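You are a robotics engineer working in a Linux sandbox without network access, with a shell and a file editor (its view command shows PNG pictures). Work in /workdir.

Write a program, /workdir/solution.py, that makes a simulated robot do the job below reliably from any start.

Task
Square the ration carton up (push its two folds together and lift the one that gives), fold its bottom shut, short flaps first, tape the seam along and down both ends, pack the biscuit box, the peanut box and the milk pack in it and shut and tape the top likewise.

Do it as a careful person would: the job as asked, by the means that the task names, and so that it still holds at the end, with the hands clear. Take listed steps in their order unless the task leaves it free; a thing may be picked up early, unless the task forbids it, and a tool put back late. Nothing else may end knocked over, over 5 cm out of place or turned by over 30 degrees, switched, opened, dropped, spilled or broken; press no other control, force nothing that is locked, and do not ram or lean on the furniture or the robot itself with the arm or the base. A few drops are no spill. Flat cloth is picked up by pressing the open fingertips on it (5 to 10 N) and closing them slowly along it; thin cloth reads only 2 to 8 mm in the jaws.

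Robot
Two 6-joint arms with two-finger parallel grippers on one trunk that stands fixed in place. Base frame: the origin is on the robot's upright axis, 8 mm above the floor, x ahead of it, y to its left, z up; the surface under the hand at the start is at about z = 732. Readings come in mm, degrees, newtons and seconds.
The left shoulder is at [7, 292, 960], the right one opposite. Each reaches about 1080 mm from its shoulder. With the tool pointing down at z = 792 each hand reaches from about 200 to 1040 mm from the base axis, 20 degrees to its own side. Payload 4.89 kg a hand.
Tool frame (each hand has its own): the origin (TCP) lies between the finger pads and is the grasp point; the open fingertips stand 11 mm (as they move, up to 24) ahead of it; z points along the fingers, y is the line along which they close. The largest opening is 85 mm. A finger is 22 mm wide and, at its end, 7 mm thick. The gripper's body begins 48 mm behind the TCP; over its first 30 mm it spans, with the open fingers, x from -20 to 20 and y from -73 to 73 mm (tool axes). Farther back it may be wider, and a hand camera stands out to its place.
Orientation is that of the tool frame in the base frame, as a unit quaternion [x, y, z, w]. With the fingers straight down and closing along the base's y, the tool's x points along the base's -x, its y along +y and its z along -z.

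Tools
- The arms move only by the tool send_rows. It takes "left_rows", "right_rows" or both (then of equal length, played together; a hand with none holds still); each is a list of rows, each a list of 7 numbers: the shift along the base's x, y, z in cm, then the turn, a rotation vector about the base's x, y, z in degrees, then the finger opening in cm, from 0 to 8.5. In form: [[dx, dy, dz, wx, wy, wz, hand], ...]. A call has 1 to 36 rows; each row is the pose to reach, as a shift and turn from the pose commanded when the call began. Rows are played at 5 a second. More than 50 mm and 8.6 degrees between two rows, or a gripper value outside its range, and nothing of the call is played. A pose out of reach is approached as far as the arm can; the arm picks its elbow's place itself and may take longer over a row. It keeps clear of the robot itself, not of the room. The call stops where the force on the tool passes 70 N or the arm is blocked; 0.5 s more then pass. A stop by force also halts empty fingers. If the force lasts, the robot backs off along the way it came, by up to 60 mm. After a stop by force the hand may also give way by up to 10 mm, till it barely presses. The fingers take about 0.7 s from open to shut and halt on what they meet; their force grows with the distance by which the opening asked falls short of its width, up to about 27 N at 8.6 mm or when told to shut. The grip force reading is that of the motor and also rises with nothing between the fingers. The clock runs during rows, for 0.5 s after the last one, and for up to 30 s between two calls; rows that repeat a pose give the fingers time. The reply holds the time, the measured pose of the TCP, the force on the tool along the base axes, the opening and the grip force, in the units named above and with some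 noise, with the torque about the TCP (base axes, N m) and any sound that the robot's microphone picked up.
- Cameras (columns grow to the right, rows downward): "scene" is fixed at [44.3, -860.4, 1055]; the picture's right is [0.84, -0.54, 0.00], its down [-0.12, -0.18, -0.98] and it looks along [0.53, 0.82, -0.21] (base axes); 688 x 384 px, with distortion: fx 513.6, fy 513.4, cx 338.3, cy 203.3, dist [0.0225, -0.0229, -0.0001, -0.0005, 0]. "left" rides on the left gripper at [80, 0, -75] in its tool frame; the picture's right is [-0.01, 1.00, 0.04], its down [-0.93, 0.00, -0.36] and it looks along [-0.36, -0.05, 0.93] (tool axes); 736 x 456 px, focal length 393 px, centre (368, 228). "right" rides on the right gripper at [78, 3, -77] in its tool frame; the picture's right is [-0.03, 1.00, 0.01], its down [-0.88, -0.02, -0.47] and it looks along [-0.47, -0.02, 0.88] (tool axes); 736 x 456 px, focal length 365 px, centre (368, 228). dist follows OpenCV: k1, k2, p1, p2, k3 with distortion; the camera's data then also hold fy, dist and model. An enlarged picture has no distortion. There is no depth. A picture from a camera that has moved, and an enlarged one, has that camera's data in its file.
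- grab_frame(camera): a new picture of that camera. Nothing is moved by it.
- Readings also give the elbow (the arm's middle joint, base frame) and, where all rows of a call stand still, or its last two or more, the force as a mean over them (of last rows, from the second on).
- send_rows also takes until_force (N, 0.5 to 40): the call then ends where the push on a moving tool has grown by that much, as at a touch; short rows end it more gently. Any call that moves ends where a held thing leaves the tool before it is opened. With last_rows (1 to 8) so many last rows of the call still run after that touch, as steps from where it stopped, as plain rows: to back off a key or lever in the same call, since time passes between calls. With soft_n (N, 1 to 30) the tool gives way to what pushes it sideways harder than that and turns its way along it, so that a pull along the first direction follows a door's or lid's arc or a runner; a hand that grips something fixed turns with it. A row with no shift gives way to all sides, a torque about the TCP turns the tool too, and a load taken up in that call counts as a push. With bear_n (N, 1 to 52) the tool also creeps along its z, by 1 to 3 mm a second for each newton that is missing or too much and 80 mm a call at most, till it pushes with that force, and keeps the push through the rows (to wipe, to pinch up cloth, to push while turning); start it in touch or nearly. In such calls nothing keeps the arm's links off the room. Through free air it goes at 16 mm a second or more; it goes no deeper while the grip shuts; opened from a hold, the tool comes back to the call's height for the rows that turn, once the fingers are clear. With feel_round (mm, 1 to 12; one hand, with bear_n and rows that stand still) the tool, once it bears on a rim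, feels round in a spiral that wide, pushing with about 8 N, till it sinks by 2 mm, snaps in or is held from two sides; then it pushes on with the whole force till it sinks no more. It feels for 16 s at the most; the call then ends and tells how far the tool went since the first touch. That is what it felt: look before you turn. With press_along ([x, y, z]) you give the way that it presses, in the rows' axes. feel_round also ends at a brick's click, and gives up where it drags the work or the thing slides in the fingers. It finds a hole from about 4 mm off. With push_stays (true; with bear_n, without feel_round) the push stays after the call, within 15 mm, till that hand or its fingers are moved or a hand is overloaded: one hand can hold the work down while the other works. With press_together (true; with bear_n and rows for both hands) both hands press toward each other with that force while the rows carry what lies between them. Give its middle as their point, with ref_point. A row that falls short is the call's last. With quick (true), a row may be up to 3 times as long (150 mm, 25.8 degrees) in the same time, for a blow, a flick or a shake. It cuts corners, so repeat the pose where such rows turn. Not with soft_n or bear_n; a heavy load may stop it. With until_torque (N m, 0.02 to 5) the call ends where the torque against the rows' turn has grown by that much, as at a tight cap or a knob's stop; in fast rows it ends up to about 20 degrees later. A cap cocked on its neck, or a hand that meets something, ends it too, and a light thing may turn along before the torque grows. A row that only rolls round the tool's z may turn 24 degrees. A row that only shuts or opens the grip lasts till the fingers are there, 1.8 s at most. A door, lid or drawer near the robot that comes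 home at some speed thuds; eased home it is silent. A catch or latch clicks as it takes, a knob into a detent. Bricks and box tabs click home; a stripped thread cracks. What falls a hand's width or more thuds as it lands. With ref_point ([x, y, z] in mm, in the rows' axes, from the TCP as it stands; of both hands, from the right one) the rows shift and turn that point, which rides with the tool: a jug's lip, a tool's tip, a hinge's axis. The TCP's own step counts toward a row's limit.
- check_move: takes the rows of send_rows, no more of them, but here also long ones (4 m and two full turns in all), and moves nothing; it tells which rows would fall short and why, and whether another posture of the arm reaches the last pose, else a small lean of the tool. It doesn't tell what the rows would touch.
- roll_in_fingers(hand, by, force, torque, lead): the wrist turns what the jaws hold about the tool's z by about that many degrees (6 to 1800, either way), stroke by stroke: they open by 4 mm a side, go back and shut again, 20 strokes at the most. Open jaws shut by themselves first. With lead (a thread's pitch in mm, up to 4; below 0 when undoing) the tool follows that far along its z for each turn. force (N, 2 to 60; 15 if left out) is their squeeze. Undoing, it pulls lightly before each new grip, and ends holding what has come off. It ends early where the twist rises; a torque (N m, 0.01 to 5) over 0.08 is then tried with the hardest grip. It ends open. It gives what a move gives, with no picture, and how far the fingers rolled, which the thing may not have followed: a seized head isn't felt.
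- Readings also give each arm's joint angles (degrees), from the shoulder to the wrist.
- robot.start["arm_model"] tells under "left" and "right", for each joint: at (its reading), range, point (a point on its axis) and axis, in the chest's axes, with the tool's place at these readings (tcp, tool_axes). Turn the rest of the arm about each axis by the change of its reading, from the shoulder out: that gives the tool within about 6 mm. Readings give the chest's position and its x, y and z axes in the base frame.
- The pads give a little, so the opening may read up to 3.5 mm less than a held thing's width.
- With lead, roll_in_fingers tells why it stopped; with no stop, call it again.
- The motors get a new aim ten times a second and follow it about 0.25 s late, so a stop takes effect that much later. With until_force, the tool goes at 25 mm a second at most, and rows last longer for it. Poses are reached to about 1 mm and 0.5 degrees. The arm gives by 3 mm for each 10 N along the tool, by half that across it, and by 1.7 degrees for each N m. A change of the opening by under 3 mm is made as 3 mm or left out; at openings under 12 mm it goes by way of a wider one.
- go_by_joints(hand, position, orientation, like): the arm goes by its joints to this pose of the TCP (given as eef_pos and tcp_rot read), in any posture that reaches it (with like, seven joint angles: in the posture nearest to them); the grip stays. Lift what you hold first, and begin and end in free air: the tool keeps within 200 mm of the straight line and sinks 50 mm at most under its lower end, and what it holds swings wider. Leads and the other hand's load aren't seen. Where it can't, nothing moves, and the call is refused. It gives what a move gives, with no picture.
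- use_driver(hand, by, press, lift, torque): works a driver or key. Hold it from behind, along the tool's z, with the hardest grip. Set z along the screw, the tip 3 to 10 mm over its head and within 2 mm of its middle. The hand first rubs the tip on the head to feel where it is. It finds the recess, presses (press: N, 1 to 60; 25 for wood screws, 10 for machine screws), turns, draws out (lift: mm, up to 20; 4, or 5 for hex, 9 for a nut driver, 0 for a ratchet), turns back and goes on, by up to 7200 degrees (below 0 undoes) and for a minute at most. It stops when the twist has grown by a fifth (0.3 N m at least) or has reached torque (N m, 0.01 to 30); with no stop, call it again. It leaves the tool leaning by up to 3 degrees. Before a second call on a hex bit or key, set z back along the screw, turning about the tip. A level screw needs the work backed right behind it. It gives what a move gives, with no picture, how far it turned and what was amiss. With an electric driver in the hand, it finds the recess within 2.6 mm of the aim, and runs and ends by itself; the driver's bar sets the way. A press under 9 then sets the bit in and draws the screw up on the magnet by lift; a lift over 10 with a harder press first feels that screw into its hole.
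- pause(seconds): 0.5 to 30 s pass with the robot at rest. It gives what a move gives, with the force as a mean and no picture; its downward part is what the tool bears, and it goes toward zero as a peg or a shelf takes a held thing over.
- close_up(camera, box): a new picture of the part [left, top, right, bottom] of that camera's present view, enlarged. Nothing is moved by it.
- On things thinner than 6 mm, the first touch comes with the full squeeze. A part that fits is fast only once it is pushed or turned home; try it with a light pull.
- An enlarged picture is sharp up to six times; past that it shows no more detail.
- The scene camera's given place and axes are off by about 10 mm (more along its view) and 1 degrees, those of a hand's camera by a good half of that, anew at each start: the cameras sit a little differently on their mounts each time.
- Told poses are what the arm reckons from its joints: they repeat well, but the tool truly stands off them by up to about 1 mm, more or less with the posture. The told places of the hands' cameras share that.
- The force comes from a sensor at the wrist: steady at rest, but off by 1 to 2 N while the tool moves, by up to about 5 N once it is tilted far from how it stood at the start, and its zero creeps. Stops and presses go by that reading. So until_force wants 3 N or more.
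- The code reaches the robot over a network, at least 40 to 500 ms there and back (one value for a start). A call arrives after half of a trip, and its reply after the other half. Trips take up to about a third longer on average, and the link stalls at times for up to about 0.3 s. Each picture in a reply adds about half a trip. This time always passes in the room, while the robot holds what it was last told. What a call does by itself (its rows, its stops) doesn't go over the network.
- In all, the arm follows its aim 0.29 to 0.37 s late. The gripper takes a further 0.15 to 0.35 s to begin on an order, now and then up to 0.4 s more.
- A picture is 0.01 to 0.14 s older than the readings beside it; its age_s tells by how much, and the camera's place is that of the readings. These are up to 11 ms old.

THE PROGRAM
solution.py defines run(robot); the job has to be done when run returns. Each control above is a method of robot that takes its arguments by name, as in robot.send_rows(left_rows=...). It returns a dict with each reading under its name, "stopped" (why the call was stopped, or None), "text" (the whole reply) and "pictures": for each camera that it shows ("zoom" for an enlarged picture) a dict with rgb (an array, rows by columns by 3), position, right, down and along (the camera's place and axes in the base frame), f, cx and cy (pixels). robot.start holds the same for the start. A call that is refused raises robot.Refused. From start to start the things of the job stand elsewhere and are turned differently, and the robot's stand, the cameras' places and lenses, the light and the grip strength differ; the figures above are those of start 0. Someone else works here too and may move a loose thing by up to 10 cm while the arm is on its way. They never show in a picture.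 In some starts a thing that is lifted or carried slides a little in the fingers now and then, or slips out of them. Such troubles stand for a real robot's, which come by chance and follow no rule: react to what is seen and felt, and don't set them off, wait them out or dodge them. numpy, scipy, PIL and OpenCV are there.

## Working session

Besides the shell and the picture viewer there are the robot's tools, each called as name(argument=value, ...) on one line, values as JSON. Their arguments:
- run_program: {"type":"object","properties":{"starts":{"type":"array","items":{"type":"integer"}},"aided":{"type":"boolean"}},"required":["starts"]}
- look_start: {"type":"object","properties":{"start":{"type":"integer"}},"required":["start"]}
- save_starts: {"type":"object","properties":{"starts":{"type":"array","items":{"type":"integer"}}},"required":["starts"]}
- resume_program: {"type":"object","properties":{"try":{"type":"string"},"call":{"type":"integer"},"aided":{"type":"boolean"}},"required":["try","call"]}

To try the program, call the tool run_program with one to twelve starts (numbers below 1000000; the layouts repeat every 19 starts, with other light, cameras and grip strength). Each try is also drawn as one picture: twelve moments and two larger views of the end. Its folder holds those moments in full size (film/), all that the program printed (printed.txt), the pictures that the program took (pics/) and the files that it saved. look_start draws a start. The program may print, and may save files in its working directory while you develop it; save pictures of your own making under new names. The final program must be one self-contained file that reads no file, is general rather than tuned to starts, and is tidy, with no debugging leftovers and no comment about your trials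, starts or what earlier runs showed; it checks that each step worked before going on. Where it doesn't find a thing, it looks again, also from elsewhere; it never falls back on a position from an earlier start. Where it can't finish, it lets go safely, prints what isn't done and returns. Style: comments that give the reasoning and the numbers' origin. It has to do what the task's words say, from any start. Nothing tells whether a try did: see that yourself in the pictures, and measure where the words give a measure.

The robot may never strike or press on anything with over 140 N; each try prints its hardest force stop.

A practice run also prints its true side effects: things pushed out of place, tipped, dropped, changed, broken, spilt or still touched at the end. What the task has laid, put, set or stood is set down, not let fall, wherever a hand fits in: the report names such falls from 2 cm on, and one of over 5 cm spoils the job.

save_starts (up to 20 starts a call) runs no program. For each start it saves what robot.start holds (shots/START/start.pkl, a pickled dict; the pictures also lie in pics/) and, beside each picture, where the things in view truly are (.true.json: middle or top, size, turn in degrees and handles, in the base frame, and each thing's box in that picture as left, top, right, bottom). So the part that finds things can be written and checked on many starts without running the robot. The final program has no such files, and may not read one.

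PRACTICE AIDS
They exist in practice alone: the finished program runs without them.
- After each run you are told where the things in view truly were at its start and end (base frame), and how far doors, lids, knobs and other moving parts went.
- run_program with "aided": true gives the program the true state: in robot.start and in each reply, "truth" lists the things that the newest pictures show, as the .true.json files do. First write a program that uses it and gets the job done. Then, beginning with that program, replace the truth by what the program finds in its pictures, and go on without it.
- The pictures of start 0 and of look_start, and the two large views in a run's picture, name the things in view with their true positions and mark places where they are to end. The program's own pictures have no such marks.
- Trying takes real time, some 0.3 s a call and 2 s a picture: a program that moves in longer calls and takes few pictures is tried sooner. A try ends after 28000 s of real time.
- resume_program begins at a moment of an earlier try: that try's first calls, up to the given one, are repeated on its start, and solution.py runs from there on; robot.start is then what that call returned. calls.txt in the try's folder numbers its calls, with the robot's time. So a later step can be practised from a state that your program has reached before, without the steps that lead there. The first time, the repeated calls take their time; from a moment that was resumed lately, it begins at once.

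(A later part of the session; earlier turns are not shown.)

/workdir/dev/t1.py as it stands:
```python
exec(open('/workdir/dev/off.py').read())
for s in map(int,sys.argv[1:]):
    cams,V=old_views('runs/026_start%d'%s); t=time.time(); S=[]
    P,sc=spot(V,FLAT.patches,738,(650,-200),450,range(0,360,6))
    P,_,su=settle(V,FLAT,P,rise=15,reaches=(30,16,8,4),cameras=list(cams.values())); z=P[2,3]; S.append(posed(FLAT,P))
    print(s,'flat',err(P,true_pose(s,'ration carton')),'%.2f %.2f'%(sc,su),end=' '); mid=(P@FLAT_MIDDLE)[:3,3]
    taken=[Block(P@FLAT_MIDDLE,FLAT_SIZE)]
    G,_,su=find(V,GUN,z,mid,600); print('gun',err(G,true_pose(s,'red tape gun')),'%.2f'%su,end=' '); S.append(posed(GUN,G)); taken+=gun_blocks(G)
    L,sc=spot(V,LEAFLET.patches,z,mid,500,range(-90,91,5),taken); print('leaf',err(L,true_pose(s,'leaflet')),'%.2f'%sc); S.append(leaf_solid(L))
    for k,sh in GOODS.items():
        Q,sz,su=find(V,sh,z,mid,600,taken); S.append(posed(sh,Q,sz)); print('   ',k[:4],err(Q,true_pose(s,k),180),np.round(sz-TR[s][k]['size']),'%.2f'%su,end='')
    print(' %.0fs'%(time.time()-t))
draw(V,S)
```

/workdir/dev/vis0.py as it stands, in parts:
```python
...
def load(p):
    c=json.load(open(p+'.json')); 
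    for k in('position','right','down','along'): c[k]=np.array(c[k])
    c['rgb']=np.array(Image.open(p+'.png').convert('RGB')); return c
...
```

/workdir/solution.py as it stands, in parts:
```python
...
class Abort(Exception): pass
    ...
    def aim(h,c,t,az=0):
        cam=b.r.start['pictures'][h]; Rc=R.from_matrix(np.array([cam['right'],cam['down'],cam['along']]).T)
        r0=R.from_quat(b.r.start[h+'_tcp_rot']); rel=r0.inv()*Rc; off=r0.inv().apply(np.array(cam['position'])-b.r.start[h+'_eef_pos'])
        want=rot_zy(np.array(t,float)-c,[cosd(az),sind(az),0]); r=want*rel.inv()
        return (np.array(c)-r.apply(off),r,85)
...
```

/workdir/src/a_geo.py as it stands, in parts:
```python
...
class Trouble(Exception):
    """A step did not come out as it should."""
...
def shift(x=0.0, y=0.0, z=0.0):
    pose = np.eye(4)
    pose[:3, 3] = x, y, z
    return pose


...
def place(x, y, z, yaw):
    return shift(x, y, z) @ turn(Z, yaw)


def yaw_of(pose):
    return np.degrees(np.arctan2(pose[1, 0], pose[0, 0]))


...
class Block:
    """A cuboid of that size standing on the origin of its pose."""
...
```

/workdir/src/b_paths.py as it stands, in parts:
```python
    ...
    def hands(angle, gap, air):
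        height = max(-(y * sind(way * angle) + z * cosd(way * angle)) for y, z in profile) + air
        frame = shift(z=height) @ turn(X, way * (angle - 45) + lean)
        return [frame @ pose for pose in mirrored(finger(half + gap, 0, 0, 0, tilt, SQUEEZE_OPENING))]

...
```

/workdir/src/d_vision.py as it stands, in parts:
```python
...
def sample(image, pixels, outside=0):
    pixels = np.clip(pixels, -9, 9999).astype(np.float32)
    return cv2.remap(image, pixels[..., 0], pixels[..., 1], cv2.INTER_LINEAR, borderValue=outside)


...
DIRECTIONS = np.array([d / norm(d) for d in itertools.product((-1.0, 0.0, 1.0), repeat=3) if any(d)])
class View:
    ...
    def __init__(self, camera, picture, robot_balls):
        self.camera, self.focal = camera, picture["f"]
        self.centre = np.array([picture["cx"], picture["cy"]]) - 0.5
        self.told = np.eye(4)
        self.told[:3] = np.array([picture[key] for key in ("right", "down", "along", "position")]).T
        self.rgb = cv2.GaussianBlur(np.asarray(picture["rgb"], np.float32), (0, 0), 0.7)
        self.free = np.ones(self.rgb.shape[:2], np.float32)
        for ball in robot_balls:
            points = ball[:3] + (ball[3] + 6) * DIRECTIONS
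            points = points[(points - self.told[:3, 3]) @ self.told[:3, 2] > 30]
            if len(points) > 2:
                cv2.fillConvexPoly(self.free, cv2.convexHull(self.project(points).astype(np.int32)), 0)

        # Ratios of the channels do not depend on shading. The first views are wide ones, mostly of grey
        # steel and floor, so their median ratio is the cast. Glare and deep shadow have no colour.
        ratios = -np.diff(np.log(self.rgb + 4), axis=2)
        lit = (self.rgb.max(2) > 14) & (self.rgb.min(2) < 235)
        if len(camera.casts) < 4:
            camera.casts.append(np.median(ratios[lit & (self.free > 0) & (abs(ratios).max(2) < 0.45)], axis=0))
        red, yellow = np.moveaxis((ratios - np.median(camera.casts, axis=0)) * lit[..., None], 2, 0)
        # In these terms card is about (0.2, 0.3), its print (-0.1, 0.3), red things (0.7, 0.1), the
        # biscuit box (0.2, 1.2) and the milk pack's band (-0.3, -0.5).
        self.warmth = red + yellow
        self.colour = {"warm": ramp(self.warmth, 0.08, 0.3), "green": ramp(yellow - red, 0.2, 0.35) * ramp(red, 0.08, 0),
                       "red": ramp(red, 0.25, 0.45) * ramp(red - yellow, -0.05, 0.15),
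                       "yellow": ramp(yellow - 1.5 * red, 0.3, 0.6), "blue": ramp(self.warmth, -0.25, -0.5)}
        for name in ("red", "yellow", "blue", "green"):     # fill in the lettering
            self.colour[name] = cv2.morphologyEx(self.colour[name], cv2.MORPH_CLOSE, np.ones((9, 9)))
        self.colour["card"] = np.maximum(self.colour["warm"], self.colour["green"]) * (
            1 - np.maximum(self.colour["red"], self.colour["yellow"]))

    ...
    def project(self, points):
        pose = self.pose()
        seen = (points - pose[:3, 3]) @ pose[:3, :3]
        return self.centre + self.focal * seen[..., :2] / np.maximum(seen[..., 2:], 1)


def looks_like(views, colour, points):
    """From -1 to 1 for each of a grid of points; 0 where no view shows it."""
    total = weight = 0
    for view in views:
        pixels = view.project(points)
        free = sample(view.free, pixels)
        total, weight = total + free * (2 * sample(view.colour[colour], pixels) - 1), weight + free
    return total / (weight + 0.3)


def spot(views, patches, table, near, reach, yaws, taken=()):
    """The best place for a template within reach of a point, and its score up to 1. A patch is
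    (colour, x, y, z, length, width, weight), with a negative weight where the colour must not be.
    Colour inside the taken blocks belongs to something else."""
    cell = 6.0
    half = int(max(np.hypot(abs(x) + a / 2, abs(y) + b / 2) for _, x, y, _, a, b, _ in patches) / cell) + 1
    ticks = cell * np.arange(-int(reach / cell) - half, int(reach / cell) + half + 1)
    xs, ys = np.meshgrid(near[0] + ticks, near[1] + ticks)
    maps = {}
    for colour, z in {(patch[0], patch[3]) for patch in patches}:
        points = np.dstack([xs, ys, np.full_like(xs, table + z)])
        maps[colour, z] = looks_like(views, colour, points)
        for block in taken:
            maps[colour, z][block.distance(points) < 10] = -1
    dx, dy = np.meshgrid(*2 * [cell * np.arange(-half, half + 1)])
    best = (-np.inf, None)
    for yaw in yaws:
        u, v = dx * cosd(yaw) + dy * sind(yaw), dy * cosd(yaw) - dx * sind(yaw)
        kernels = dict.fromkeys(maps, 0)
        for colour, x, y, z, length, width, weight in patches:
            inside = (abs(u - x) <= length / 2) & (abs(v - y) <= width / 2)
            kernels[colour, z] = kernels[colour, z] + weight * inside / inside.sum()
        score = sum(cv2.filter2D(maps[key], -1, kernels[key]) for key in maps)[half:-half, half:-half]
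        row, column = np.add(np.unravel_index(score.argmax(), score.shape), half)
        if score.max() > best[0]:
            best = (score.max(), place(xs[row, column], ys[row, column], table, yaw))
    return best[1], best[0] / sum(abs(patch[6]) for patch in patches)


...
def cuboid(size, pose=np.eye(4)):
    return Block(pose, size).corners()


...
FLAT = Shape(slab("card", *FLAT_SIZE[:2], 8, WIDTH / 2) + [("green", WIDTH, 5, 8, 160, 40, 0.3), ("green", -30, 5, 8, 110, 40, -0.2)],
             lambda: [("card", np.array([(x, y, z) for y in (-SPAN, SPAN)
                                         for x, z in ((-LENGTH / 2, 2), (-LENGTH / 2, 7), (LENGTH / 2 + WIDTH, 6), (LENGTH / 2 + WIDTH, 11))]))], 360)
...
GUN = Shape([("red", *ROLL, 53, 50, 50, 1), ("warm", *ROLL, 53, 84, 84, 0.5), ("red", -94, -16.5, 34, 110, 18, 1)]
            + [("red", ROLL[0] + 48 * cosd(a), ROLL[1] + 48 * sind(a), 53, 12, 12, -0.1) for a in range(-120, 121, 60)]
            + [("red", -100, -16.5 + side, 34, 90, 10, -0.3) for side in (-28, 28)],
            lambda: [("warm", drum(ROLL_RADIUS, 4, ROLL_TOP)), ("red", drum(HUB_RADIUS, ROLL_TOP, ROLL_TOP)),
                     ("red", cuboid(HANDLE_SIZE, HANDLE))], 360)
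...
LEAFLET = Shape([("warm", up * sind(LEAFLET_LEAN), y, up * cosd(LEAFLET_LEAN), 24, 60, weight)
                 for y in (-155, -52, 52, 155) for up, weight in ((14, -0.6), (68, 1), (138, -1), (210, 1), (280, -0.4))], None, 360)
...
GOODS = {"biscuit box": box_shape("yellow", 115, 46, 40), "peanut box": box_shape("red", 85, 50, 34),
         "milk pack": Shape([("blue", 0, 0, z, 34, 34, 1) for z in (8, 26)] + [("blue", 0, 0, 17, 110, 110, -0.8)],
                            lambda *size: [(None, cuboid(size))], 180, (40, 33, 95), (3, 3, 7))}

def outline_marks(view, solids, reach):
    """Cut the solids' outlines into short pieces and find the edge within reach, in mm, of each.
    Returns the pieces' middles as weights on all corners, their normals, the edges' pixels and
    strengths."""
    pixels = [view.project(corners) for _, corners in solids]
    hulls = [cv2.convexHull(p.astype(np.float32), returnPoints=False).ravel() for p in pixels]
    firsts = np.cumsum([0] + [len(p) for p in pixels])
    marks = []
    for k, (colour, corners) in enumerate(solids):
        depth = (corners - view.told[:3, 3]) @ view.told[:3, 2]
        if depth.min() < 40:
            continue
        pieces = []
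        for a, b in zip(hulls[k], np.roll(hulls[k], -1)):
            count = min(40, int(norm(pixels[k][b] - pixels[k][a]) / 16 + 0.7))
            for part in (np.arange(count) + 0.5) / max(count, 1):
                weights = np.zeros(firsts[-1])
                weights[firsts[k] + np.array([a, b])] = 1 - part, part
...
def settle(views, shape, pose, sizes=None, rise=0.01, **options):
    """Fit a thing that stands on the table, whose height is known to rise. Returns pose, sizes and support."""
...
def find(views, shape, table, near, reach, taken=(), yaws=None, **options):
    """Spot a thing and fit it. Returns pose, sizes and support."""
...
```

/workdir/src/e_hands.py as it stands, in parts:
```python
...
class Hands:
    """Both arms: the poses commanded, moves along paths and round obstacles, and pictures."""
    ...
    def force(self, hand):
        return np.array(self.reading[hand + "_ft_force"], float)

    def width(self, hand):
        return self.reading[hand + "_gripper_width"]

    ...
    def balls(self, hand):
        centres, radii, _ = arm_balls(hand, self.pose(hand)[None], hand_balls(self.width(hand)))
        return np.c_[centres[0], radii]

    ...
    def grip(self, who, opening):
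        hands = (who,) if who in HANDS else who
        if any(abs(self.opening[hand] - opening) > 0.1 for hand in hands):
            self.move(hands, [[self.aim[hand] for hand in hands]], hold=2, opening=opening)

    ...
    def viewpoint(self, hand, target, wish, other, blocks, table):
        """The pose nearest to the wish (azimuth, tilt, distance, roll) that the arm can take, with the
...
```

View /workdir/dev/m.png

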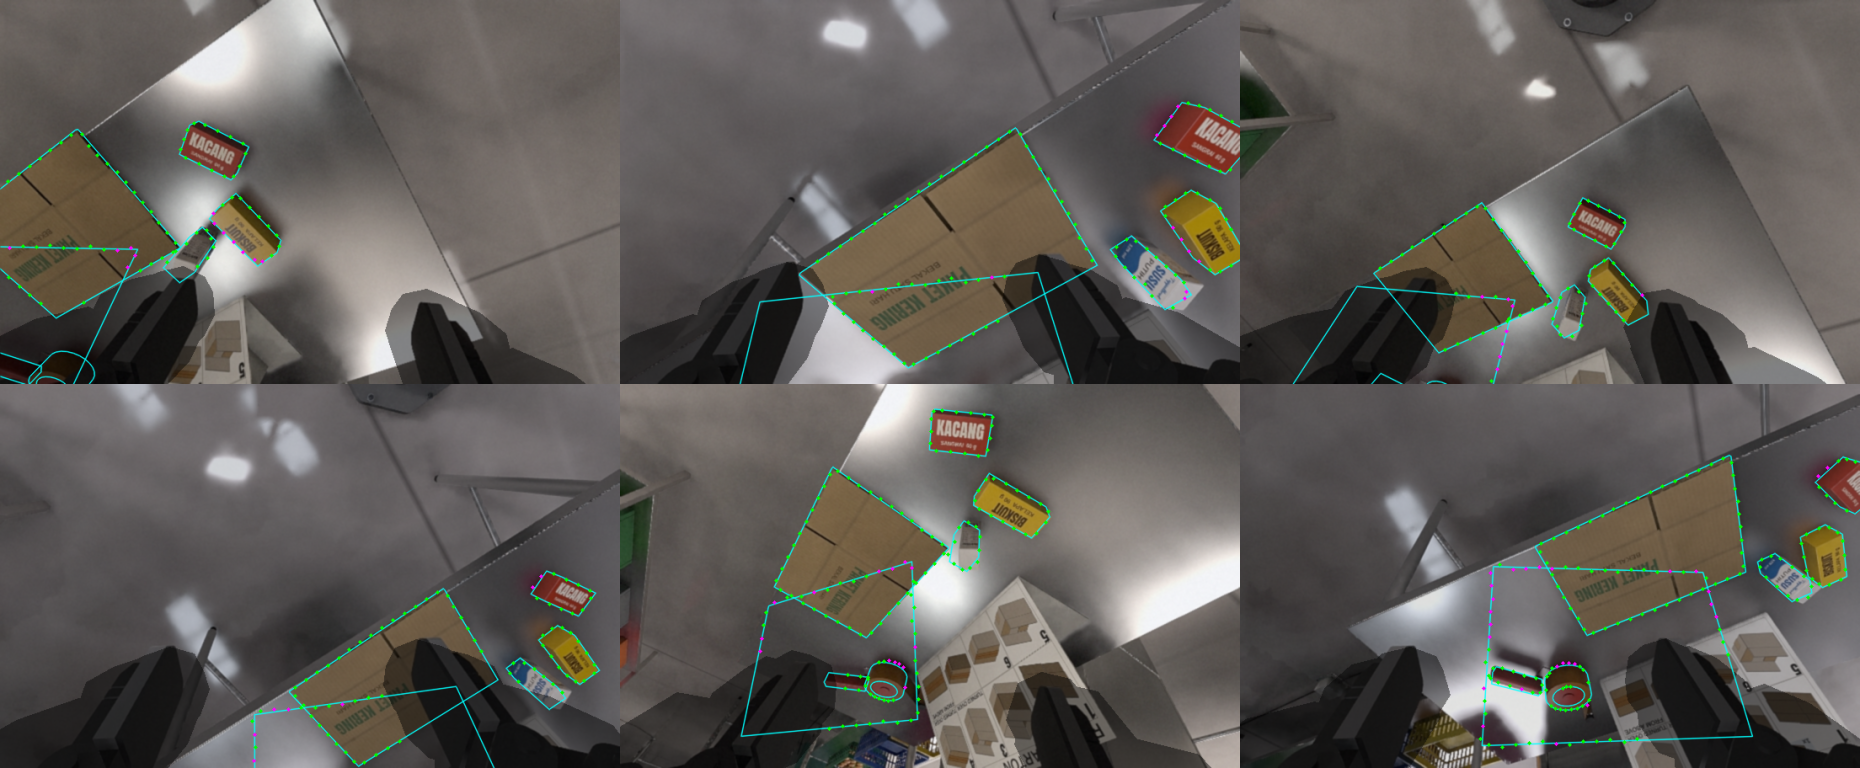

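```bash
cd /workdir && python3 - <<'E'
p='/workdir/src/d_vision.py'; s=open(p).read()
s=s.replace('''def looks_like(views, colour, points):
    """From -1 to 1 for each of a grid of points; 0 where no view shows it."""
    total = weight = 0
    for view in views:
        pixels = view.project(points)
        free = sample(view.free, pixels)
        total, weight = total + free * (2 * sample(view.colour[colour], pixels) - 1), weight + free
    return total / (weight + 0.3)
''','''def looks_like(views, colour, points, taken=()):
    """From -1 to 1 for each of a grid of points, and the nearer to 0 the fewer views show it. Pixels
    of the taken blocks belong to something else."""
    total = weight = 0
    for view in views:
        pixels, free = view.project(points), view.free.copy()
        for block in taken:
            view.blank(free, block.corners())
        free = sample(free, pixels)
        total, weight = total + free * (2 * sample(view.colour[colour], pixels) - 1), weight + free
    return total / (weight + 0.8)
''')
s=s.replace('''            points = ball[:3] + (ball[3] + 6) * DIRECTIONS
            points = points[(points - self.told[:3, 3]) @ self.told[:3, 2] > 30]
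            if len(points) > 2:
                cv2.fillConvexPoly(self.free, cv2.convexHull(self.project(points).astype(np.int32)), 0)
''','''            self.blank(self.free, ball[:3] + (ball[3] + 5) * DIRECTIONS)
''')
s=s.replace('''        return self.centre + self.focal * seen[..., :2] / np.maximum(seen[..., 2:], 1)
''','''        return self.centre + self.focal * seen[..., :2] / np.maximum(seen[..., 2:], 1)

    def depth(self, points):
        return (points - self.told[:3, 3]) @ self.told[:3, 2]

    def blank(self, mask, points):
        points = points[self.depth(points) > 30]
        if len(points) > 2:
            cv2.fillConvexPoly(mask, cv2.convexHull(self.project(points).astype(np.int32)), 0)
''')
s=s.replace("depth = (corners - view.told[:3, 3]) @ view.told[:3, 2]","depth = view.depth(corners)")
s=s.replace('''must not be.
    Colour inside the taken blocks belongs to something else."""''','''must not be."""''')
s=s.replace('''    maps = {}
    for colour, z in {(patch[0], patch[3]) for patch in patches}:
        points = np.dstack([xs, ys, np.full_like(xs, table + z)])
        maps[colour, z] = looks_like(views, colour, points)
        for block in taken:
            maps[colour, z][block.distance(points) < 10] = -1
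''','''    maps = {(colour, z): looks_like(views, colour, np.dstack([xs, ys, np.full_like(xs, table + z)]), taken)
            for colour, z in {(patch[0], patch[3]) for patch in patches}}
''')
s=s.replace('''        for name in ("red", "yellow", "blue", "green"):     # fill in the lettering
            self.colour[name] = cv2.morphologyEx(self.colour[name], cv2.MORPH_CLOSE, np.ones((9, 9)))
''','''        for name in ("red", "yellow", "green"):             # fill in the lettering
            self.colour[name] = cv2.morphologyEx(self.colour[name], cv2.MORPH_CLOSE, np.ones((9, 9)))
        self.colour["blue"] = cv2.dilate(self.colour["blue"], np.ones((15, 15)))    # from above it is a thin line
''')
s=s.replace('''lambda *size: [(None, cuboid(size))], 180''','''lambda *size: [(None, cuboid(size)), (None, cuboid(size)[1::2])], 180''')
s=s.replace('''[("blue", 0, 0, z, 34, 34, 1) for z in (8, 26)] + [("blue", 0, 0, 17, 110, 110, -0.8)]''','''[("blue", 0, 0, z, 34, 34, 1) for z in (8, 26)] + [("blue", 0, 0, 26, 130, 130, -2)]''')
open(p,'w').write(s)
E
cat > src/f_scene.py <<'E'
# ------------------------------------------------------------------------------------ the scene

OTHER = {"left": "right", "right": "left"}


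class Scene:
    """Where the things are, kept up to date by looking."""

    def __init__(self, hands):
        self.hands = hands
        self.table = 738.0          # the stated height, good to 10 mm until it has been seen and felt
        self.pose, self.sizes, self.blocks = {}, {}, {}
        self.flat_views = []

    def obstacles(self, *without):
        return [block for name, blocks in self.blocks.items() if name not in without for block in blocks]

    def travel(self, goals, *without, **options):
        self.hands.travel(goals, self.obstacles(*without), self.table, **options)

    def look(self, **wishes):
        """A view by each hand named, as (target, wish for the viewpoint). An idle hand makes way."""
        poses = {hand: self.hands.aim[hand] if len(self.hands.load[hand]) else PARKED[hand] for hand in HANDS}
        for hand, (target, wish) in wishes.items():
            poses[hand] = self.hands.viewpoint(hand, target, wish, poses[OTHER[hand]], self.obstacles(), self.table)
        self.travel({hand: poses[hand] for hand in HANDS if not len(self.hands.load[hand])})
        return [self.hands.view(hand) for hand in wishes]

    def look_with_both(self, target, azimuth, tilt, distance, roll):
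        """The wish is for the left hand; the right one mirrors it."""
        return self.look(left=(target, (azimuth, tilt, distance, roll)), right=(target, (-azimuth, tilt, distance, -roll)))

    def look_round(self, hand, target, *wishes):
        """Views by one hand, each (azimuth from the arm's foot, tilt, distance)."""
        foot = np.degrees(np.arctan2(*(ARM_BASE[hand] - target)[1::-1]))
        return [self.look(**{hand: (target, (foot + azimuth, tilt, distance, foot + azimuth))})[0]
                for azimuth, tilt, distance in wishes]

    def keep(self, name, pose, sizes=()):
        self.pose[name], self.sizes[name] = pose, sizes
        makers = {"gun": gun_blocks, "leaflet": leaflet_blocks}
        self.blocks[name] = makers[name](pose) if name in makers else [Block(pose, sizes)]

    def keep_carton(self, shape, pose, sizes=None):
        corners = np.concatenate([corners for _, corners in shape.solids(*(shape.sizes if sizes is None else sizes))])
        low, high = corners.min(0), corners.max(0)
        self.pose["carton"], self.sizes["carton"] = pose, sizes
        self.blocks["carton"] = [Block(pose @ shift(*(low + high)[:2] / 2), (*(high - low)[:2], high[2]))]

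    def survey(self):
        """Find everything. Until the leaflet is known, the hands stay above its height."""
        self.blocks["unknown"] = [Block(place(850, -150, self.table, 0), (1200, 1800, 255))]
        self.hands.grip(HANDS, SHUT)
        views = []
        for ahead, apart in ((520, 200), (830, 200), (380, 80), (680, 380)):
            views += self.look(**{hand: ((ahead, side * apart - 180, self.table), (180, 20, 560, 180))
                                  for hand, side in zip(HANDS, (1, -1))})
            flat, score = spot(views, FLAT.patches, self.table, (650, -150), 480, range(0, 360, 6))
            if len(views) > 2 and score > 0.4:
                break
        else:
            raise Trouble("the flat carton was not found")

        # Seen from several sides and with the wrists rolled, the flat shows how the cameras really sit.
        middle = (flat @ FLAT_MIDDLE)[:3, 3]
        for wish in ((140, 28, 540, 230), (110, 38, 560, 120), (80, 22, 470, 20)):
            views += self.look_with_both(middle, *wish)
        self.flat_views = list(views)
        self.calibrate(flat, 15)

        for attempt, side in enumerate((0, -250, 250)):
            views += self.look_with_both(middle + (300, side, 60), 160, 35, 600, 170)
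            leaflet, score = spot(views, LEAFLET.patches, self.table, middle, 520, range(-90, 91, 3), self.blocks["carton"])
            if score > 0.3:
                break
        else:
            raise Trouble("the leaflet, which the arms have to keep clear of, was not found")
        self.keep("leaflet", leaflet)
        self.blocks["unknown"] = [Block(place(850, -150, self.table, 0), (1200, 1800, 110))]
        for name in ("gun", *GOODS):
            self.search(name, views, middle)
        del self.blocks["unknown"]

    def calibrate(self, flat, rise):
        flat, _, support = settle(self.flat_views, FLAT, flat, rise=rise, reaches=(30, 16, 8, 4),
                                  cameras=list(self.hands.cameras.values()))
        self.table = flat[2, 3]
        self.keep_carton(FLAT, flat)
        return support

    def search(self, name, views, middle):
        """Spot a small thing in the views so far and confirm it from close by; failing that, look over
        more of the table."""
        shape, wrong = GOODS.get(name, GUN), []
        for dx, dy in ((0, 380), (0, -380), (-200, 300), (250, 300), (250, -300), (-200, -300)):
            taken = self.obstacles("unknown", "leaflet", name) + wrong
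            pose, _ = spot(views, shape.patches, self.table, middle, 560, range(0, shape.period, 10), taken)
            if self.locate(name, pose):
                return
            wrong.append(Block(pose, (90, 90, 60)))
            views += self.look_round("left" if dy > 0 else "right", middle + (dx, dy, 0), (0, 35, 480))
        raise Trouble(f"the {name} was not found")

    def locate(self, name, near):
        """Measure a small thing from close by. Tells whether it is there, within 130 mm of that pose."""
        shape, target = GOODS.get(name, GUN), near[:3, 3] + 30 * Z
        hand, distance = "left" if target[1] > -200 else "right", 400 if name == "gun" else 300
        views = self.look_round(hand, target, (50, 38, distance), (-50, 38, distance), (0, 10, distance))
        pose, sizes, support = find(views, shape, self.table, target, 130, self.obstacles("unknown", "leaflet", name))
        if support > 0.5:
            self.keep(name, pose, sizes)
        return support > 0.5


E
cat > src/g_job.py <<'E'
def run(robot):
    scene = Scene(Hands(robot))
    try:
        scene.survey()
    except Trouble as trouble:
        print("Not done:", trouble)
E
cat > dev/tail.py <<'E'


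# ---- dev only: record views, trace calls
import pickle as _pk, time as _time, traceback as _tb, inspect as _ins
_D={'views':[],'n':0,'truth':[]}
def _P(p): return '(%.0f %.0f %.1f %.1f)'%(*p[:3,3],yaw_of(p))
def _wrap(owner,name,after):
    old=owner[name] if isinstance(owner,dict) else getattr(owner,name)
    def new(*a,**k):
        r=old(*a,**k); after(r,*a,**k); return r
    if isinstance(owner,dict): owner[name]=new
    else: setattr(owner,name,new)
def _tag():
    return '/'.join([f.function for f in _ins.stack(0) if f.function not in('new','_tag','_view','_note','look','look_round','look_with_both','view','run','_run','<module>','note','move','travel')][:2])
def _note(r,s,reply):
    _D['n']+=1; _D['hands']=s
    if reply.get('truth'): _D['truth'].append((_D['n'],reply['truth']))
    x=[l for l in reply['text'].split('\n') if l.startswith('stopped') or 'out of reach' in l or 'would meet' in l]
    if 'left_eef_pos' in reply:
        _LOG.write('%d t%.0f %s FL%s FR%s w %.1f %.1f %s %s\n'%(_D['n'],reply['clock'],_tag(),np.round(s.force('left'),1).tolist(),np.round(s.force('right'),1).tolist(),s.width('left'),s.width('right'),[l for l in reply['text'].split('\n') if l.startswith('heard')] or '',[l[:150] for l in x] or ''))
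def _view(v,s,hand): _D['views'].append(dict(n=_D['n'],hand=hand,tag=_tag(),balls=np.vstack([s.balls(h) for h in HANDS]),poses={h:s.pose(h) for h in HANDS}))
def _say(*a): _LOG.write('%d # %s\n'%(_D['n'],' '.join(map(str,a))))
_wrap(Hands,'note',_note); _wrap(Hands,'view',_view)
_wrap(globals(),'spot',lambda r,*a,**k:_say('spot',_tag(),_P(r[0]),'%.2f'%r[1]))
_wrap(globals(),'find',lambda r,*a,**k:_say('find',_tag(),_P(r[0]),np.round(r[1],1),'%.2f'%r[2]))
_wrap(Scene,'calibrate',lambda r,s,*a:_say('calibrate %.2f'%r,_P(s.pose['carton']),[np.round(c.error,1).tolist() for c in s.hands.cameras.values()]))
_wrap(Scene,'__init__',lambda r,s,*a:_D.update(scene=s))
_run=run
def run(robot):
    global _LOG
    _LOG=open('log.txt','w',buffering=1); t=_time.time()
    try: _run(robot)
    except Exception: _tb.print_exc()
    h,s=_D.pop('hands'),_D.pop('scene')
    _D.update(casts={k:c.casts for k,c in h.cameras.items()},error={k:c.error for k,c in h.cameras.items()},pose=s.pose,sizes=s.sizes)
    _pk.dump(_D,open('views.pkl','wb')); print('real',round(_time.time()-t))
E
cat > dev/mk.sh <<'E'
#!/bin/bash
# mk.sh        -> solution.py with the dev tail;  mk.sh final -> the plain program
cd /workdir; cat src/*.py > solution.py
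[ "$1" = final ] || cat dev/tail.py "$@" >> solution.py
python3 -c "import ast;ast.parse(open('solution.py').read())"
E
chmod +x dev/mk.sh; dev/mk.sh; python3 dev/t1.py 1 5 6 9 18 10 | cut -c1-170
```

```text
1 flat (-2.8 0.9 -3.1 0.8) 0.65 0.84 gun (11.0 2.6 -3.1 2.1) 0.63 leaf [919 -198 5] 0.52
    bisc (3.4 -0.2 -3.1 -0.5) [ 1. -2.  0.] 0.96    pean (2.9 -0.3 -3.1 -0.2) [-0. -1. -1.] 0.82    milk (-3.0 -2.6 -3.1 89.1) [-0.  8. -6.] 0.81 4s
5 flat (-3.3 0.2 -5.5 0.5) 0.65 0.87 gun [944 -562 70] 0.67 leaf [1036 -156 14] 0.38
    bisc (3.5 3.4 -5.5 0.5) [ 1. -3.  1.] 0.60    pean (-5.8 -10.4 -5.5 -27.1) [ 5. -5.  1.] 0.26    milk (-322.6 855.2 -5.5 -79.0) [-8.  3. 15.] 0.74 3s
6 flat (-2.3 -2.9 2.4 0.2) 0.65 0.83 gun [808 -579 49] 0.76 leaf [1001 -239 10] 0.49
    bisc (0.6 -3.5 2.4 0.8) [-3. -2. -1.] 0.76    pean (0.3 -2.9 2.4 -0.4) [-1. -1. -1.] 0.94    milk (-506.7 -729.1 2.4 17.4) [  1.  -1. -24.] 0.51 3s
9 flat (-3.1 0.2 -0.2 0.5) 0.69 0.83 gun (7.2 5.4 -0.2 0.6) 0.71 leaf [957 -365 -10] 0.41
    bisc (-1.2 -0.3 -0.2 0.5) [-8. -5.  4.] 0.53    pean (1.7 -2.4 -0.2 0.6) [-2. -0.  1.] 0.89    milk (-4.6 0.2 -0.2 88.1) [-7.  7. -2.] 0.92 3s
18 flat (-0.5 2.5 -2.6 0.1) 0.70 0.82 gun (10.0 3.2 -2.6 1.2) 0.80 leaf [896 -308 -10] 0.56
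    bisc (1.3 3.0 -2.6 -0.1) [-1. -0. -2.] 0.74    pean (3.8 2.8 -2.6 0.1) [-1. -0.  0.] 0.91    milk (4.0 -11.6 -2.6 35.7) [  1. -15.   4.] 0.75 3s
10 flat (2.5 -2.4 -3.2 0.3) 0.72 0.87 gun [1201 -319 71] 0.64 leaf [1092 -37 40] 0.37
    bisc (-0.2 2.2 -3.2 0.1) [-1. -1. -1.] 0.83    pean (-0.5 -0.7 -3.2 0.2) [-1. -0. -1.] 0.88    milk (1.5 -0.9 -3.2 -1.3) [-1. -1. -1.] 0.88 3s
```

run_program(starts=[0,3,5,8,12,16])

```text
start 0: the program ran to its end; ended at 127 s after 83 calls; force stops 0; side effects: none; picture: runs/027_start0/film.png
truly, at the start (base frame, mm): ration carton middle [402.0, -167.0, 733.0], turned -79.0 degrees; biscuit box middle [342.0, 41.0, 752.0], turned 13.0 degrees; ration carton inside top [353.0, -176.0, 805.0], turned -79.0 degrees; peanut box middle [453.0, 114.0, 749.0], turned 12.0 degrees; milk pack middle [620.0, 25.0, 777.0], turned 42.0 degrees; ration carton left top flap middle [481.0, -116.0, 740.0], turned to 0.0 degrees (shut 90.0, open 0.0); ration carton right wall middle [435.0, -339.0, 736.0], turned to 2.0 degrees (shut 90.0, open 0.0); ration carton back wall middle [429.0, -304.0, 742.0], turned to 178.0 degrees (shut 90.0, open 0.0); ration carton right top flap middle [521.0, -322.0, 736.0], turned to -0.0 degrees (shut 90.0, open 0.0); ration carton back top flap middle [518.0, -287.0, 742.0], turned to 0.0 degrees (shut 90.0, open 0.0); ration carton front top flap middle [492.0, -149.0, 733.0], turned to 0.0 degrees (shut 90.0, open 0.0); ration carton right bottom flap middle [350.0, -355.0, 736.0], turned to -0.0 degrees (shut 90.0, open 0.0); ration carton back bottom flap middle [339.0, -321.0, 742.0], turned to 0.0 degrees (shut 90.0, open 0.0); ration carton left wall middle [396.0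, -132.0, 740.0], turned to 2.0 degrees (shut 90.0, open 0.0); red tape gun middle [468.0, -621.0, 760.0], turned 32.0 degrees; leaflet middle [784.0, -217.0, 864.0], turned -95.0 degrees
truly, at the end (base frame, mm): ration carton middle [402.0, -167.0, 733.0], turned -79.0 degrees; biscuit box middle [342.0, 41.0, 752.0], turned 13.0 degrees; ration carton inside top [353.0, -176.0, 805.0], turned -79.0 degrees; peanut box middle [453.0, 114.0, 749.0], turned 12.0 degrees; milk pack middle [620.0, 25.0, 777.0], turned 42.0 degrees; ration carton left top flap middle [481.0, -116.0, 740.0], turned to 0.0 degrees (shut 90.0, open 0.0); ration carton left wall middle [396.0, -132.0, 740.0], turned to 2.0 degrees (shut 90.0, open 0.0); ration carton front top flap middle [492.0, -149.0, 733.0], turned to 0.0 degrees (shut 90.0, open 0.0); red tape gun middle [468.0, -621.0, 760.0], turned 32.0 degrees; ration carton left bottom flap middle [310.0, -149.0, 740.0], turned to 0.0 degrees (shut 90.0, open 0.0); ration carton front bottom flap middle [313.0, -184.0, 733.0], turned to 0.0 degrees (shut 90.0, open 0.0)
truly, parts that move: ration carton left top flap turns from 90 (shut) to 0 (open) degrees: 0 at the start, 0 to 0 on the way, 0 at the end; ration carton right wall turns from 90 (shut) to 0 (open) degrees: 2 at the start, 2 to 2 on the way, 2 at the end; ration carton back wall turns from 90 (shut) to 0 (open) degrees: 178 at the start, 178 to 178 on the way, 178 at the end; ration carton right top flap turns from 90 (shut) to 0 (open) degrees: -0 at the start, -0 to -0 on the way, -0 at the end; ration carton back top flap turns from 90 (shut) to 0 (open) degrees: 0 at the start, 0 to 0 on the way, 0 at the end; ration carton front top flap turns from 90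 (shut) to 0 (open) degrees: 0 at the start, 0 to 0 on the way, 0 at the end; ration carton right bottom flap turns from 90 (shut) to 0 (open) degrees: -0 at the start, -0 to -0 on the way, -0 at the end; ration carton back bottom flap turns from 90 (shut) to 0 (open) degrees: 0 at the start, 0 to 0 on the way, 0 at the end
real 155

start 3: the program ran to its end; ended at 76 s after 43 calls; force stops 0; side effects: none; picture: runs/027_start3/film.png
truly, at the start (base frame, mm): ration carton middle [454.0, -103.0, 751.0], turned -116.0 degrees; biscuit box middle [398.0, 207.0, 768.0], turned -48.0 degrees; ration carton inside top [410.0, -81.0, 822.0], turned -116.0 degrees; peanut box middle [505.0, 220.0, 765.0], turned 44.0 degrees; milk pack middle [429.0, 64.0, 795.0], turned 29.0 degrees; ration carton front top flap middle [536.0, -143.0, 751.0], turned to 0.0 degrees (shut 90.0, open 0.0); ration carton left top flap middle [548.0, -110.0, 757.0], turned to 0.0 degrees (shut 90.0, open 0.0); ration carton back top flap middle [474.0, -269.0, 759.0], turned to 0.0 degrees (shut 90.0, open 0.0); ration carton left wall middle [470.0, -71.0, 757.0], turned to 2.0 degrees (shut 90.0, open 0.0); ration carton back wall middle [392.0, -228.0, 759.0], turned to 178.0 degrees (shut 90.0, open 0.0); leaflet middle [772.0, -84.0, 881.0], turned -87.0 degrees; ration carton left bottom flap middle [391.0, -33.0, 757.0], turned to 0.0 degrees (shut 90.0, open 0.0); ration carton front bottom flap middle [372.0, -62.0, 751.0], turned to 0.0 degrees (shut 90.0, open 0.0); ration carton back bottom flap middle [310.0, -188.0, 759.0], turned to 0.0 degrees (shut 90.0, open 0.0); red tape gun middle [544.0, -523.0, 778.0], turned -11.0 degrees
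truly, at the end (base frame, mm): ration carton middle [454.0, -103.0, 751.0], turned -116.0 degrees; biscuit box middle [398.0, 207.0, 768.0], turned -48.0 degrees; ration carton inside top [410.0, -81.0, 822.0], turned -116.0 degrees; peanut box middle [505.0, 220.0, 765.0], turned 44.0 degrees; milk pack middle [429.0, 64.0, 795.0], turned 29.0 degrees; ration carton left bottom flap middle [391.0, -33.0, 757.0], turned to 0.0 degrees (shut 90.0, open 0.0); ration carton left wall middle [470.0, -71.0, 757.0], turned to 2.0 degrees (shut 90.0, open 0.0); ration carton front bottom flap middle [372.0, -62.0, 751.0], turned to 0.0 degrees (shut 90.0, open 0.0); ration carton left top flap middle [548.0, -110.0, 757.0], turned to 0.0 degrees (shut 90.0, open 0.0); ration carton front top flap middle [536.0, -143.0, 751.0], turned to 0.0 degrees (shut 90.0, open 0.0); ration carton back bottom flap middle [310.0, -188.0, 759.0], turned to 0.0 degrees (shut 90.0, open 0.0); ration carton back wall middle [392.0, -228.0, 759.0], turned to 178.0 degrees (shut 90.0, open 0.0); leaflet middle [772.0, -84.0, 881.0], turned -87.0 degrees; red tape gun middle [544.0, -523.0, 778.0], turned -11.0 degrees; ration carton back top flap middle [474.0, -269.0, 759.0], turned to 0.0 degrees (shut 90.0, open 0.0); ration carton right wall middle [377.0, -260.0, 753.0], turned to 2.0 degrees (shut 90.0, open 0.0)
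truly, parts that move: ration carton front top flap turns from 90 (shut) to 0 (open) degrees: 0 at the start, 0 to 0 on the way, 0 at the end; ration carton left top flap turns from 90 (shut) to 0 (open) degrees: 0 at the start, 0 to 0 on the way, 0 at the end; ration carton back top flap turns from 90 (shut) to 0 (open) degrees: 0 at the start, 0 to 0 on the way, 0 at the end; ration carton left wall turns from 90 (shut) to 0 (open) degrees: 2 at the start, 2 to 2 on the way, 2 at the end; ration carton back wall turns from 90 (shut) to 0 (open) degrees: 178 at the start, 178 to 178 on the way, 178 at the end; ration carton left bottom flap turns from 90 (shut) to 0 (open) degrees: 0 at the start, 0 to 0 on the way, 0 at the end; ration carton front bottom flap turns from 90 (shut) to 0 (open) degrees: 0 at the start, 0 to 0 on the way, 0 at the end; ration carton back bottom flap turns from 90 (shut) to 0 (open) degrees: 0 at the start, 0 to 0 on the way, 0 at the end
real 90

start 5: the program ran to its end; ended at 71 s after 44 calls; force stops 0; side effects: none; picture: runs/027_start5/film.png
truly, at the start (base frame, mm): ration carton middle [781.0, -180.0, 746.0], turned -98.0 degrees; biscuit box middle [741.0, 51.0, 766.0], turned 26.0 degrees; ration carton inside top [732.0, -173.0, 818.0], turned -98.0 degrees; peanut box middle [741.0, 138.0, 762.0], turned 30.0 degrees; milk pack middle [588.0, 161.0, 792.0], turned -180.0 degrees; ration carton back bottom flap middle [671.0, -306.0, 755.0], turned to 0.0 degrees (shut 90.0, open 0.0); ration carton right bottom flap middle [670.0, -341.0, 748.0], turned to -0.0 degrees (shut 90.0, open 0.0); ration carton left bottom flap middle [699.0, -133.0, 752.0], turned to 0.0 degrees (shut 90.0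, open 0.0); ration carton back wall middle [761.0, -319.0, 755.0], turned to 178.0 degrees (shut 90.0, open 0.0); ration carton front bottom flap middle [690.0, -167.0, 746.0], turned to 0.0 degrees (shut 90.0, open 0.0)
truly, at the end (base frame, mm): ration carton middle [781.0, -180.0, 746.0], turned -98.0 degrees; biscuit box middle [741.0, 51.0, 766.0], turned 26.0 degrees; ration carton inside top [732.0, -173.0, 818.0], turned -98.0 degrees; peanut box middle [741.0, 138.0, 762.0], turned 30.0 degrees; milk pack middle [588.0, 161.0, 792.0], turned -180.0 degrees; ration carton left bottom flap middle [699.0, -133.0, 752.0], turned to 0.0 degrees (shut 90.0, open 0.0); ration carton front bottom flap middle [690.0, -167.0, 746.0], turned to 0.0 degrees (shut 90.0, open 0.0); ration carton left wall middle [786.0, -145.0, 752.0], turned to 2.0 degrees (shut 90.0, open 0.0)
truly, parts that move: ration carton back bottom flap turns from 90 (shut) to 0 (open) degrees: 0 at the start, 0 to 0 on the way, 0 at the end; ration carton right bottom flap turns from 90 (shut) to 0 (open) degrees: -0 at the start, -0 to -0 on the way, -0 at the end; ration carton left bottom flap turns from 90 (shut) to 0 (open) degrees: 0 at the start, 0 to 0 on the way, 0 at the end; ration carton back wall turns from 90 (shut) to 0 (open) degrees: 178 at the start, 178 to 178 on the way, 178 at the end; ration carton front bottom flap turns from 90 (shut) to 0 (open) degrees: 0 at the start, 0 to 0 on the way, 0 at the end; ration carton left wall turns from 90 (shut) to 0 (open) degrees: 2 at the start, 2 to 2 on the way, 2 at the end; ration carton back top flap turns from 90 (shut) to 0 (open) degrees: 0 at the start, 0 to 0 on the way, 0 at the end; ration carton left top flap turns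 from 90 (shut) to 0 (open) degrees: 0 at the start, 0 to 0 on the way, 0 at the end
real 88

start 8: the program ran to its end; ended at 83 s after 43 calls; force stops 0; side effects: none; picture: runs/027_start8/film.png
truly, at the start (base frame, mm): biscuit box middle [295.0, 42.0, 760.0], turned 102.0 degrees; ration carton inside top [287.0, -179.0, 814.0], turned -62.0 degrees; peanut box middle [484.0, -13.0, 757.0], turned 70.0 degrees; milk pack middle [392.0, 218.0, 792.0], turned 155.0 degrees; red tape gun middle [538.0, -613.0, 770.0], turned 19.0 degrees; ration carton right top flap middle [491.0, -269.0, 745.0], turned to -0.0 degrees (shut 90.0, open 0.0); ration carton back top flap middle [477.0, -236.0, 751.0], turned to 0.0 degrees (shut 90.0, open 0.0); ration carton right wall middle [414.0, -310.0, 745.0], turned to 2.0 degrees (shut 90.0, open 0.0); leaflet middle [729.0, -161.0, 873.0], turned -72.0 degrees; ration carton back wall middle [397.0, -279.0, 751.0], turned to 178.0 degrees (shut 90.0, open 0.0); ration carton right bottom flap middle [336.0, -352.0, 745.0], turned to -0.0 degrees (shut 90.0, open 0.0); ration carton left top flap middle [391.0, -84.0, 749.0], turned to 0.0 degrees (shut 90.0, open 0.0); ration carton back bottom flap middle [316.0, -322.0, 751.0], turned to 0.0 degrees (shut 90.0, open 0.0); ration carton left wall middle [314.0, -125.0, 749.0], turned to 2.0 degrees (shut 90.0, open 0.0)
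truly, at the end (base frame, mm): ration carton middle [331.0, -156.0, 742.0], turned -62.0 degrees; biscuit box middle [295.0, 42.0, 760.0], turned 102.0 degrees; ration carton inside top [287.0, -179.0, 814.0], turned -62.0 degrees; peanut box middle [484.0, -13.0, 757.0], turned 70.0 degrees; milk pack middle [392.0, 218.0, 792.0], turned 155.0 degrees; ration carton left top flap middle [391.0, -84.0, 749.0], turned to 0.0 degrees (shut 90.0, open 0.0); red tape gun middle [538.0, -613.0, 770.0], turned 19.0 degrees; ration carton front top flap middle [411.0, -113.0, 742.0], turned to 0.0 degrees (shut 90.0, open 0.0); ration carton left wall middle [314.0, -125.0, 749.0], turned to 2.0 degrees (shut 90.0, open 0.0)
truly, parts that move: ration carton right top flap turns from 90 (shut) to 0 (open) degrees: -0 at the start, -0 to -0 on the way, -0 at the end; ration carton back top flap turns from 90 (shut) to 0 (open) degrees: 0 at the start, 0 to 0 on the way, 0 at the end; ration carton right wall turns from 90 (shut) to 0 (open) degrees: 2 at the start, 2 to 2 on the way, 2 at the end; ration carton back wall turns from 90 (shut) to 0 (open) degrees: 178 at the start, 178 to 178 on the way, 178 at the end; ration carton right bottom flap turns from 90 (shut) to 0 (open) degrees: -0 at the start, -0 to -0 on the way, -0 at the end; ration carton left top flap turns from 90 (shut) to 0 (open) degrees: 0 at the start, 0 to 0 on the way, 0 at the end; ration carton back bottom flap turns from 90 (shut) to 0 (open) degrees: 0 at the start, 0 to 0 on the way, 0 at the end; ration carton left wall turns from 90 (shut) to 0 (open) degrees: 2 at the start, 2 to 2 on the way, 2 at the end
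real 96

start 12: the program ran to its end; ended at 84 s after 51 calls; force stops 0; side effects: none; picture: runs/027_start12/film.png
truly, at the start (base frame, mm): ration carton middle [509.0, -122.0, 736.0], turned -131.0 degrees; biscuit box middle [447.0, 98.0, 756.0], turned 138.0 degrees; ration carton inside top [471.0, -90.0, 808.0], turned -131.0 degrees; peanut box middle [590.0, 196.0, 752.0], turned -171.0 degrees; milk pack middle [530.0, 24.0, 783.0], turned -23.0 degrees; leaflet middle [760.0, -280.0, 867.0], turned -94.0 degrees; ration carton back top flap middle [486.0, -288.0, 745.0], turned to 0.0 degrees (shut 90.0, open 0.0); ration carton front top flap middle [578.0, -182.0, 736.0], turned to 0.0 degrees (shut 90.0, open 0.0); ration carton left top flap middle [598.0, -153.0, 742.0], turned to 0.0 degrees (shut 90.0, open 0.0); ration carton back wall middle [417.0, -228.0, 745.0], turned to 178.0 degrees (shut 90.0, open 0.0); ration carton left wall middle [532.0, -96.0, 742.0], turned to 2.0 degrees (shut 90.0, open 0.0); ration carton left bottom flap middle [466.0, -38.0, 742.0], turned to 0.0 degrees (shut 90.0, open 0.0); ration carton front bottom flap middle [440.0, -62.0, 736.0], turned to 0.0 degrees (shut 90.0, open 0.0); ration carton back bottom flap middle [348.0, -168.0, 745.0], turned to 0.0 degrees (shut 90.0, open 0.0); red tape gun middle [417.0, -499.0, 763.0], turned 14.0 degrees
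truly, at the end (base frame, mm): biscuit box middle [447.0, 98.0, 756.0], turned 138.0 degrees; ration carton inside top [471.0, -90.0, 808.0], turned -131.0 degrees; peanut box middle [590.0, 196.0, 752.0], turned -171.0 degrees; milk pack middle [530.0, 24.0, 783.0], turned -23.0 degrees; ration carton left bottom flap middle [466.0, -38.0, 742.0], turned to 0.0 degrees (shut 90.0, open 0.0); ration carton front bottom flap middle [440.0, -62.0, 736.0], turned to 0.0 degrees (shut 90.0, open 0.0); ration carton left wall middle [532.0, -96.0, 742.0], turned to 2.0 degrees (shut 90.0, open 0.0); ration carton back bottom flap middle [348.0, -168.0, 745.0], turned to 0.0 degrees (shut 90.0, open 0.0); red tape gun middle [417.0, -499.0, 763.0], turned 14.0 degrees; ration carton left top flap middle [598.0, -153.0, 742.0], turned to 0.0 degrees (shut 90.0, open 0.0); ration carton front top flap middle [578.0, -182.0, 736.0], turned to 0.0 degrees (shut 90.0, open 0.0); ration carton back wall middle [417.0, -228.0, 745.0], turned to 178.0 degrees (shut 90.0, open 0.0); ration carton right wall middle [394.0, -255.0, 739.0], turned to 2.0 degrees (shut 90.0, open 0.0)
truly, parts that move: ration carton back top flap turns from 90 (shut) to 0 (open) degrees: 0 at the start, 0 to 0 on the way, 0 at the end; ration carton front top flap turns from 90 (shut) to 0 (open) degrees: 0 at the start, 0 to 0 on the way, 0 at the end; ration carton left top flap turns from 90 (shut) to 0 (open) degrees: 0 at the start, 0 to 0 on the way, 0 at the end; ration carton back wall turns from 90 (shut) to 0 (open) degrees: 178 at the start, 178 to 178 on the way, 178 at the end; ration carton left wall turns from 90 (shut) to 0 (open) degrees: 2 at the start, 2 to 2 on the way, 2 at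 the end; ration carton left bottom flap turns from 90 (shut) to 0 (open) degrees: 0 at the start, 0 to 0 on the way, 0 at the end; ration carton front bottom flap turns from 90 (shut) to 0 (open) degrees: 0 at the start, 0 to 0 on the way, 0 at the end; ration carton back bottom flap turns from 90 (shut) to 0 (open) degrees: 0 at the start, 0 to 0 on the way, 0 at the end
real 104

start 16: the program ran to its end; ended at 65 s after 43 calls; force stops 0; side effects: none; picture: runs/027_start16/film.png
truly, at the start (base frame, mm): ration carton middle [501.0, -210.0, 741.0], turned -113.0 degrees; biscuit box middle [307.0, -36.0, 759.0], turned 111.0 degrees; ration carton inside top [456.0, -191.0, 813.0], turned -113.0 degrees; peanut box middle [377.0, 222.0, 756.0], turned 44.0 degrees; milk pack middle [424.0, 64.0, 786.0], turned -26.0 degrees; ration carton back top flap middle [530.0, -375.0, 750.0], turned to 0.0 degrees (shut 90.0, open 0.0); ration carton right top flap middle [512.0, -406.0, 744.0], turned to -0.0 degrees (shut 90.0, open 0.0); red tape gun middle [621.0, -595.0, 768.0], turned -27.0 degrees; ration carton back wall middle [446.0, -339.0, 750.0], turned to 178.0 degrees (shut 90.0, open 0.0); ration carton right wall middle [432.0, -371.0, 744.0], turned to 2.0 degrees (shut 90.0, open 0.0); ration carton front top flap middle [585.0, -247.0, 741.0], turned to 0.0 degrees (shut 90.0, open 0.0); ration carton right bottom flap middle [352.0, -336.0, 744.0], turned to -0.0 degrees (shut 90.0, open 0.0); ration carton back bottom flap middle [362.0, -302.0, 750.0], turned to 0.0 degrees (shut 90.0, open 0.0); ration carton left top flap middle [596.0, -213.0, 748.0], turned to 0.0 degrees (shut 90.0, open 0.0); leaflet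 middle [776.0, -167.0, 872.0], turned -88.0 degrees; ration carton left bottom flap middle [435.0, -143.0, 748.0], turned to 0.0 degrees (shut 90.0, open 0.0)
truly, at the end (base frame, mm): ration carton middle [501.0, -210.0, 741.0], turned -113.0 degrees; biscuit box middle [307.0, -36.0, 759.0], turned 111.0 degrees; ration carton inside top [456.0, -191.0, 813.0], turned -113.0 degrees; peanut box middle [377.0, 222.0, 756.0], turned 44.0 degrees; milk pack middle [424.0, 64.0, 786.0], turned -26.0 degrees; ration carton left bottom flap middle [435.0, -143.0, 748.0], turned to 0.0 degrees (shut 90.0, open 0.0); ration carton front bottom flap middle [418.0, -174.0, 741.0], turned to 0.0 degrees (shut 90.0, open 0.0); ration carton left wall middle [515.0, -178.0, 748.0], turned to 2.0 degrees (shut 90.0, open 0.0); ration carton left top flap middle [596.0, -213.0, 748.0], turned to 0.0 degrees (shut 90.0, open 0.0); ration carton front top flap middle [585.0, -247.0, 741.0], turned to 0.0 degrees (shut 90.0, open 0.0); ration carton back bottom flap middle [362.0, -302.0, 750.0], turned to 0.0 degrees (shut 90.0, open 0.0); leaflet middle [776.0, -167.0, 872.0], turned -88.0 degrees; red tape gun middle [621.0, -595.0, 768.0], turned -27.0 degrees; ration carton back wall middle [446.0, -339.0, 750.0], turned to 178.0 degrees (shut 90.0, open 0.0); ration carton right top flap middle [512.0, -406.0, 744.0], turned to -0.0 degrees (shut 90.0, open 0.0); ration carton right bottom flap middle [352.0, -336.0, 744.0], turned to -0.0 degrees (shut 90.0, open 0.0)
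truly, parts that move: ration carton back top flap turns from 90 (shut) to 0 (open) degrees: 0 at the start, 0 to 0 on the way, 0 at the end; ration carton right top flap turns from 90 (shut) to 0 (open) degrees: -0 at the start, -0 to -0 on the way, -0 at the end; ration carton back wall turns from 90 (shut) to 0 (open) degrees: 178 at the start, 178 to 178 on the way, 178 at the end; ration carton right wall turns from 90 (shut) to 0 (open) degrees: 2 at the start, 2 to 2 on the way, 2 at the end; ration carton front top flap turns from 90 (shut) to 0 (open) degrees: 0 at the start, 0 to 0 on the way, 0 at the end; ration carton right bottom flap turns from 90 (shut) to 0 (open) degrees: -0 at the start, -0 to -0 on the way, -0 at the end; ration carton back bottom flap turns from 90 (shut) to 0 (open) degrees: 0 at the start, 0 to 0 on the way, 0 at the end; ration carton left top flap turns from 90 (shut) to 0 (open) degrees: 0 at the start, 0 to 0 on the way, 0 at the end
real 82
```

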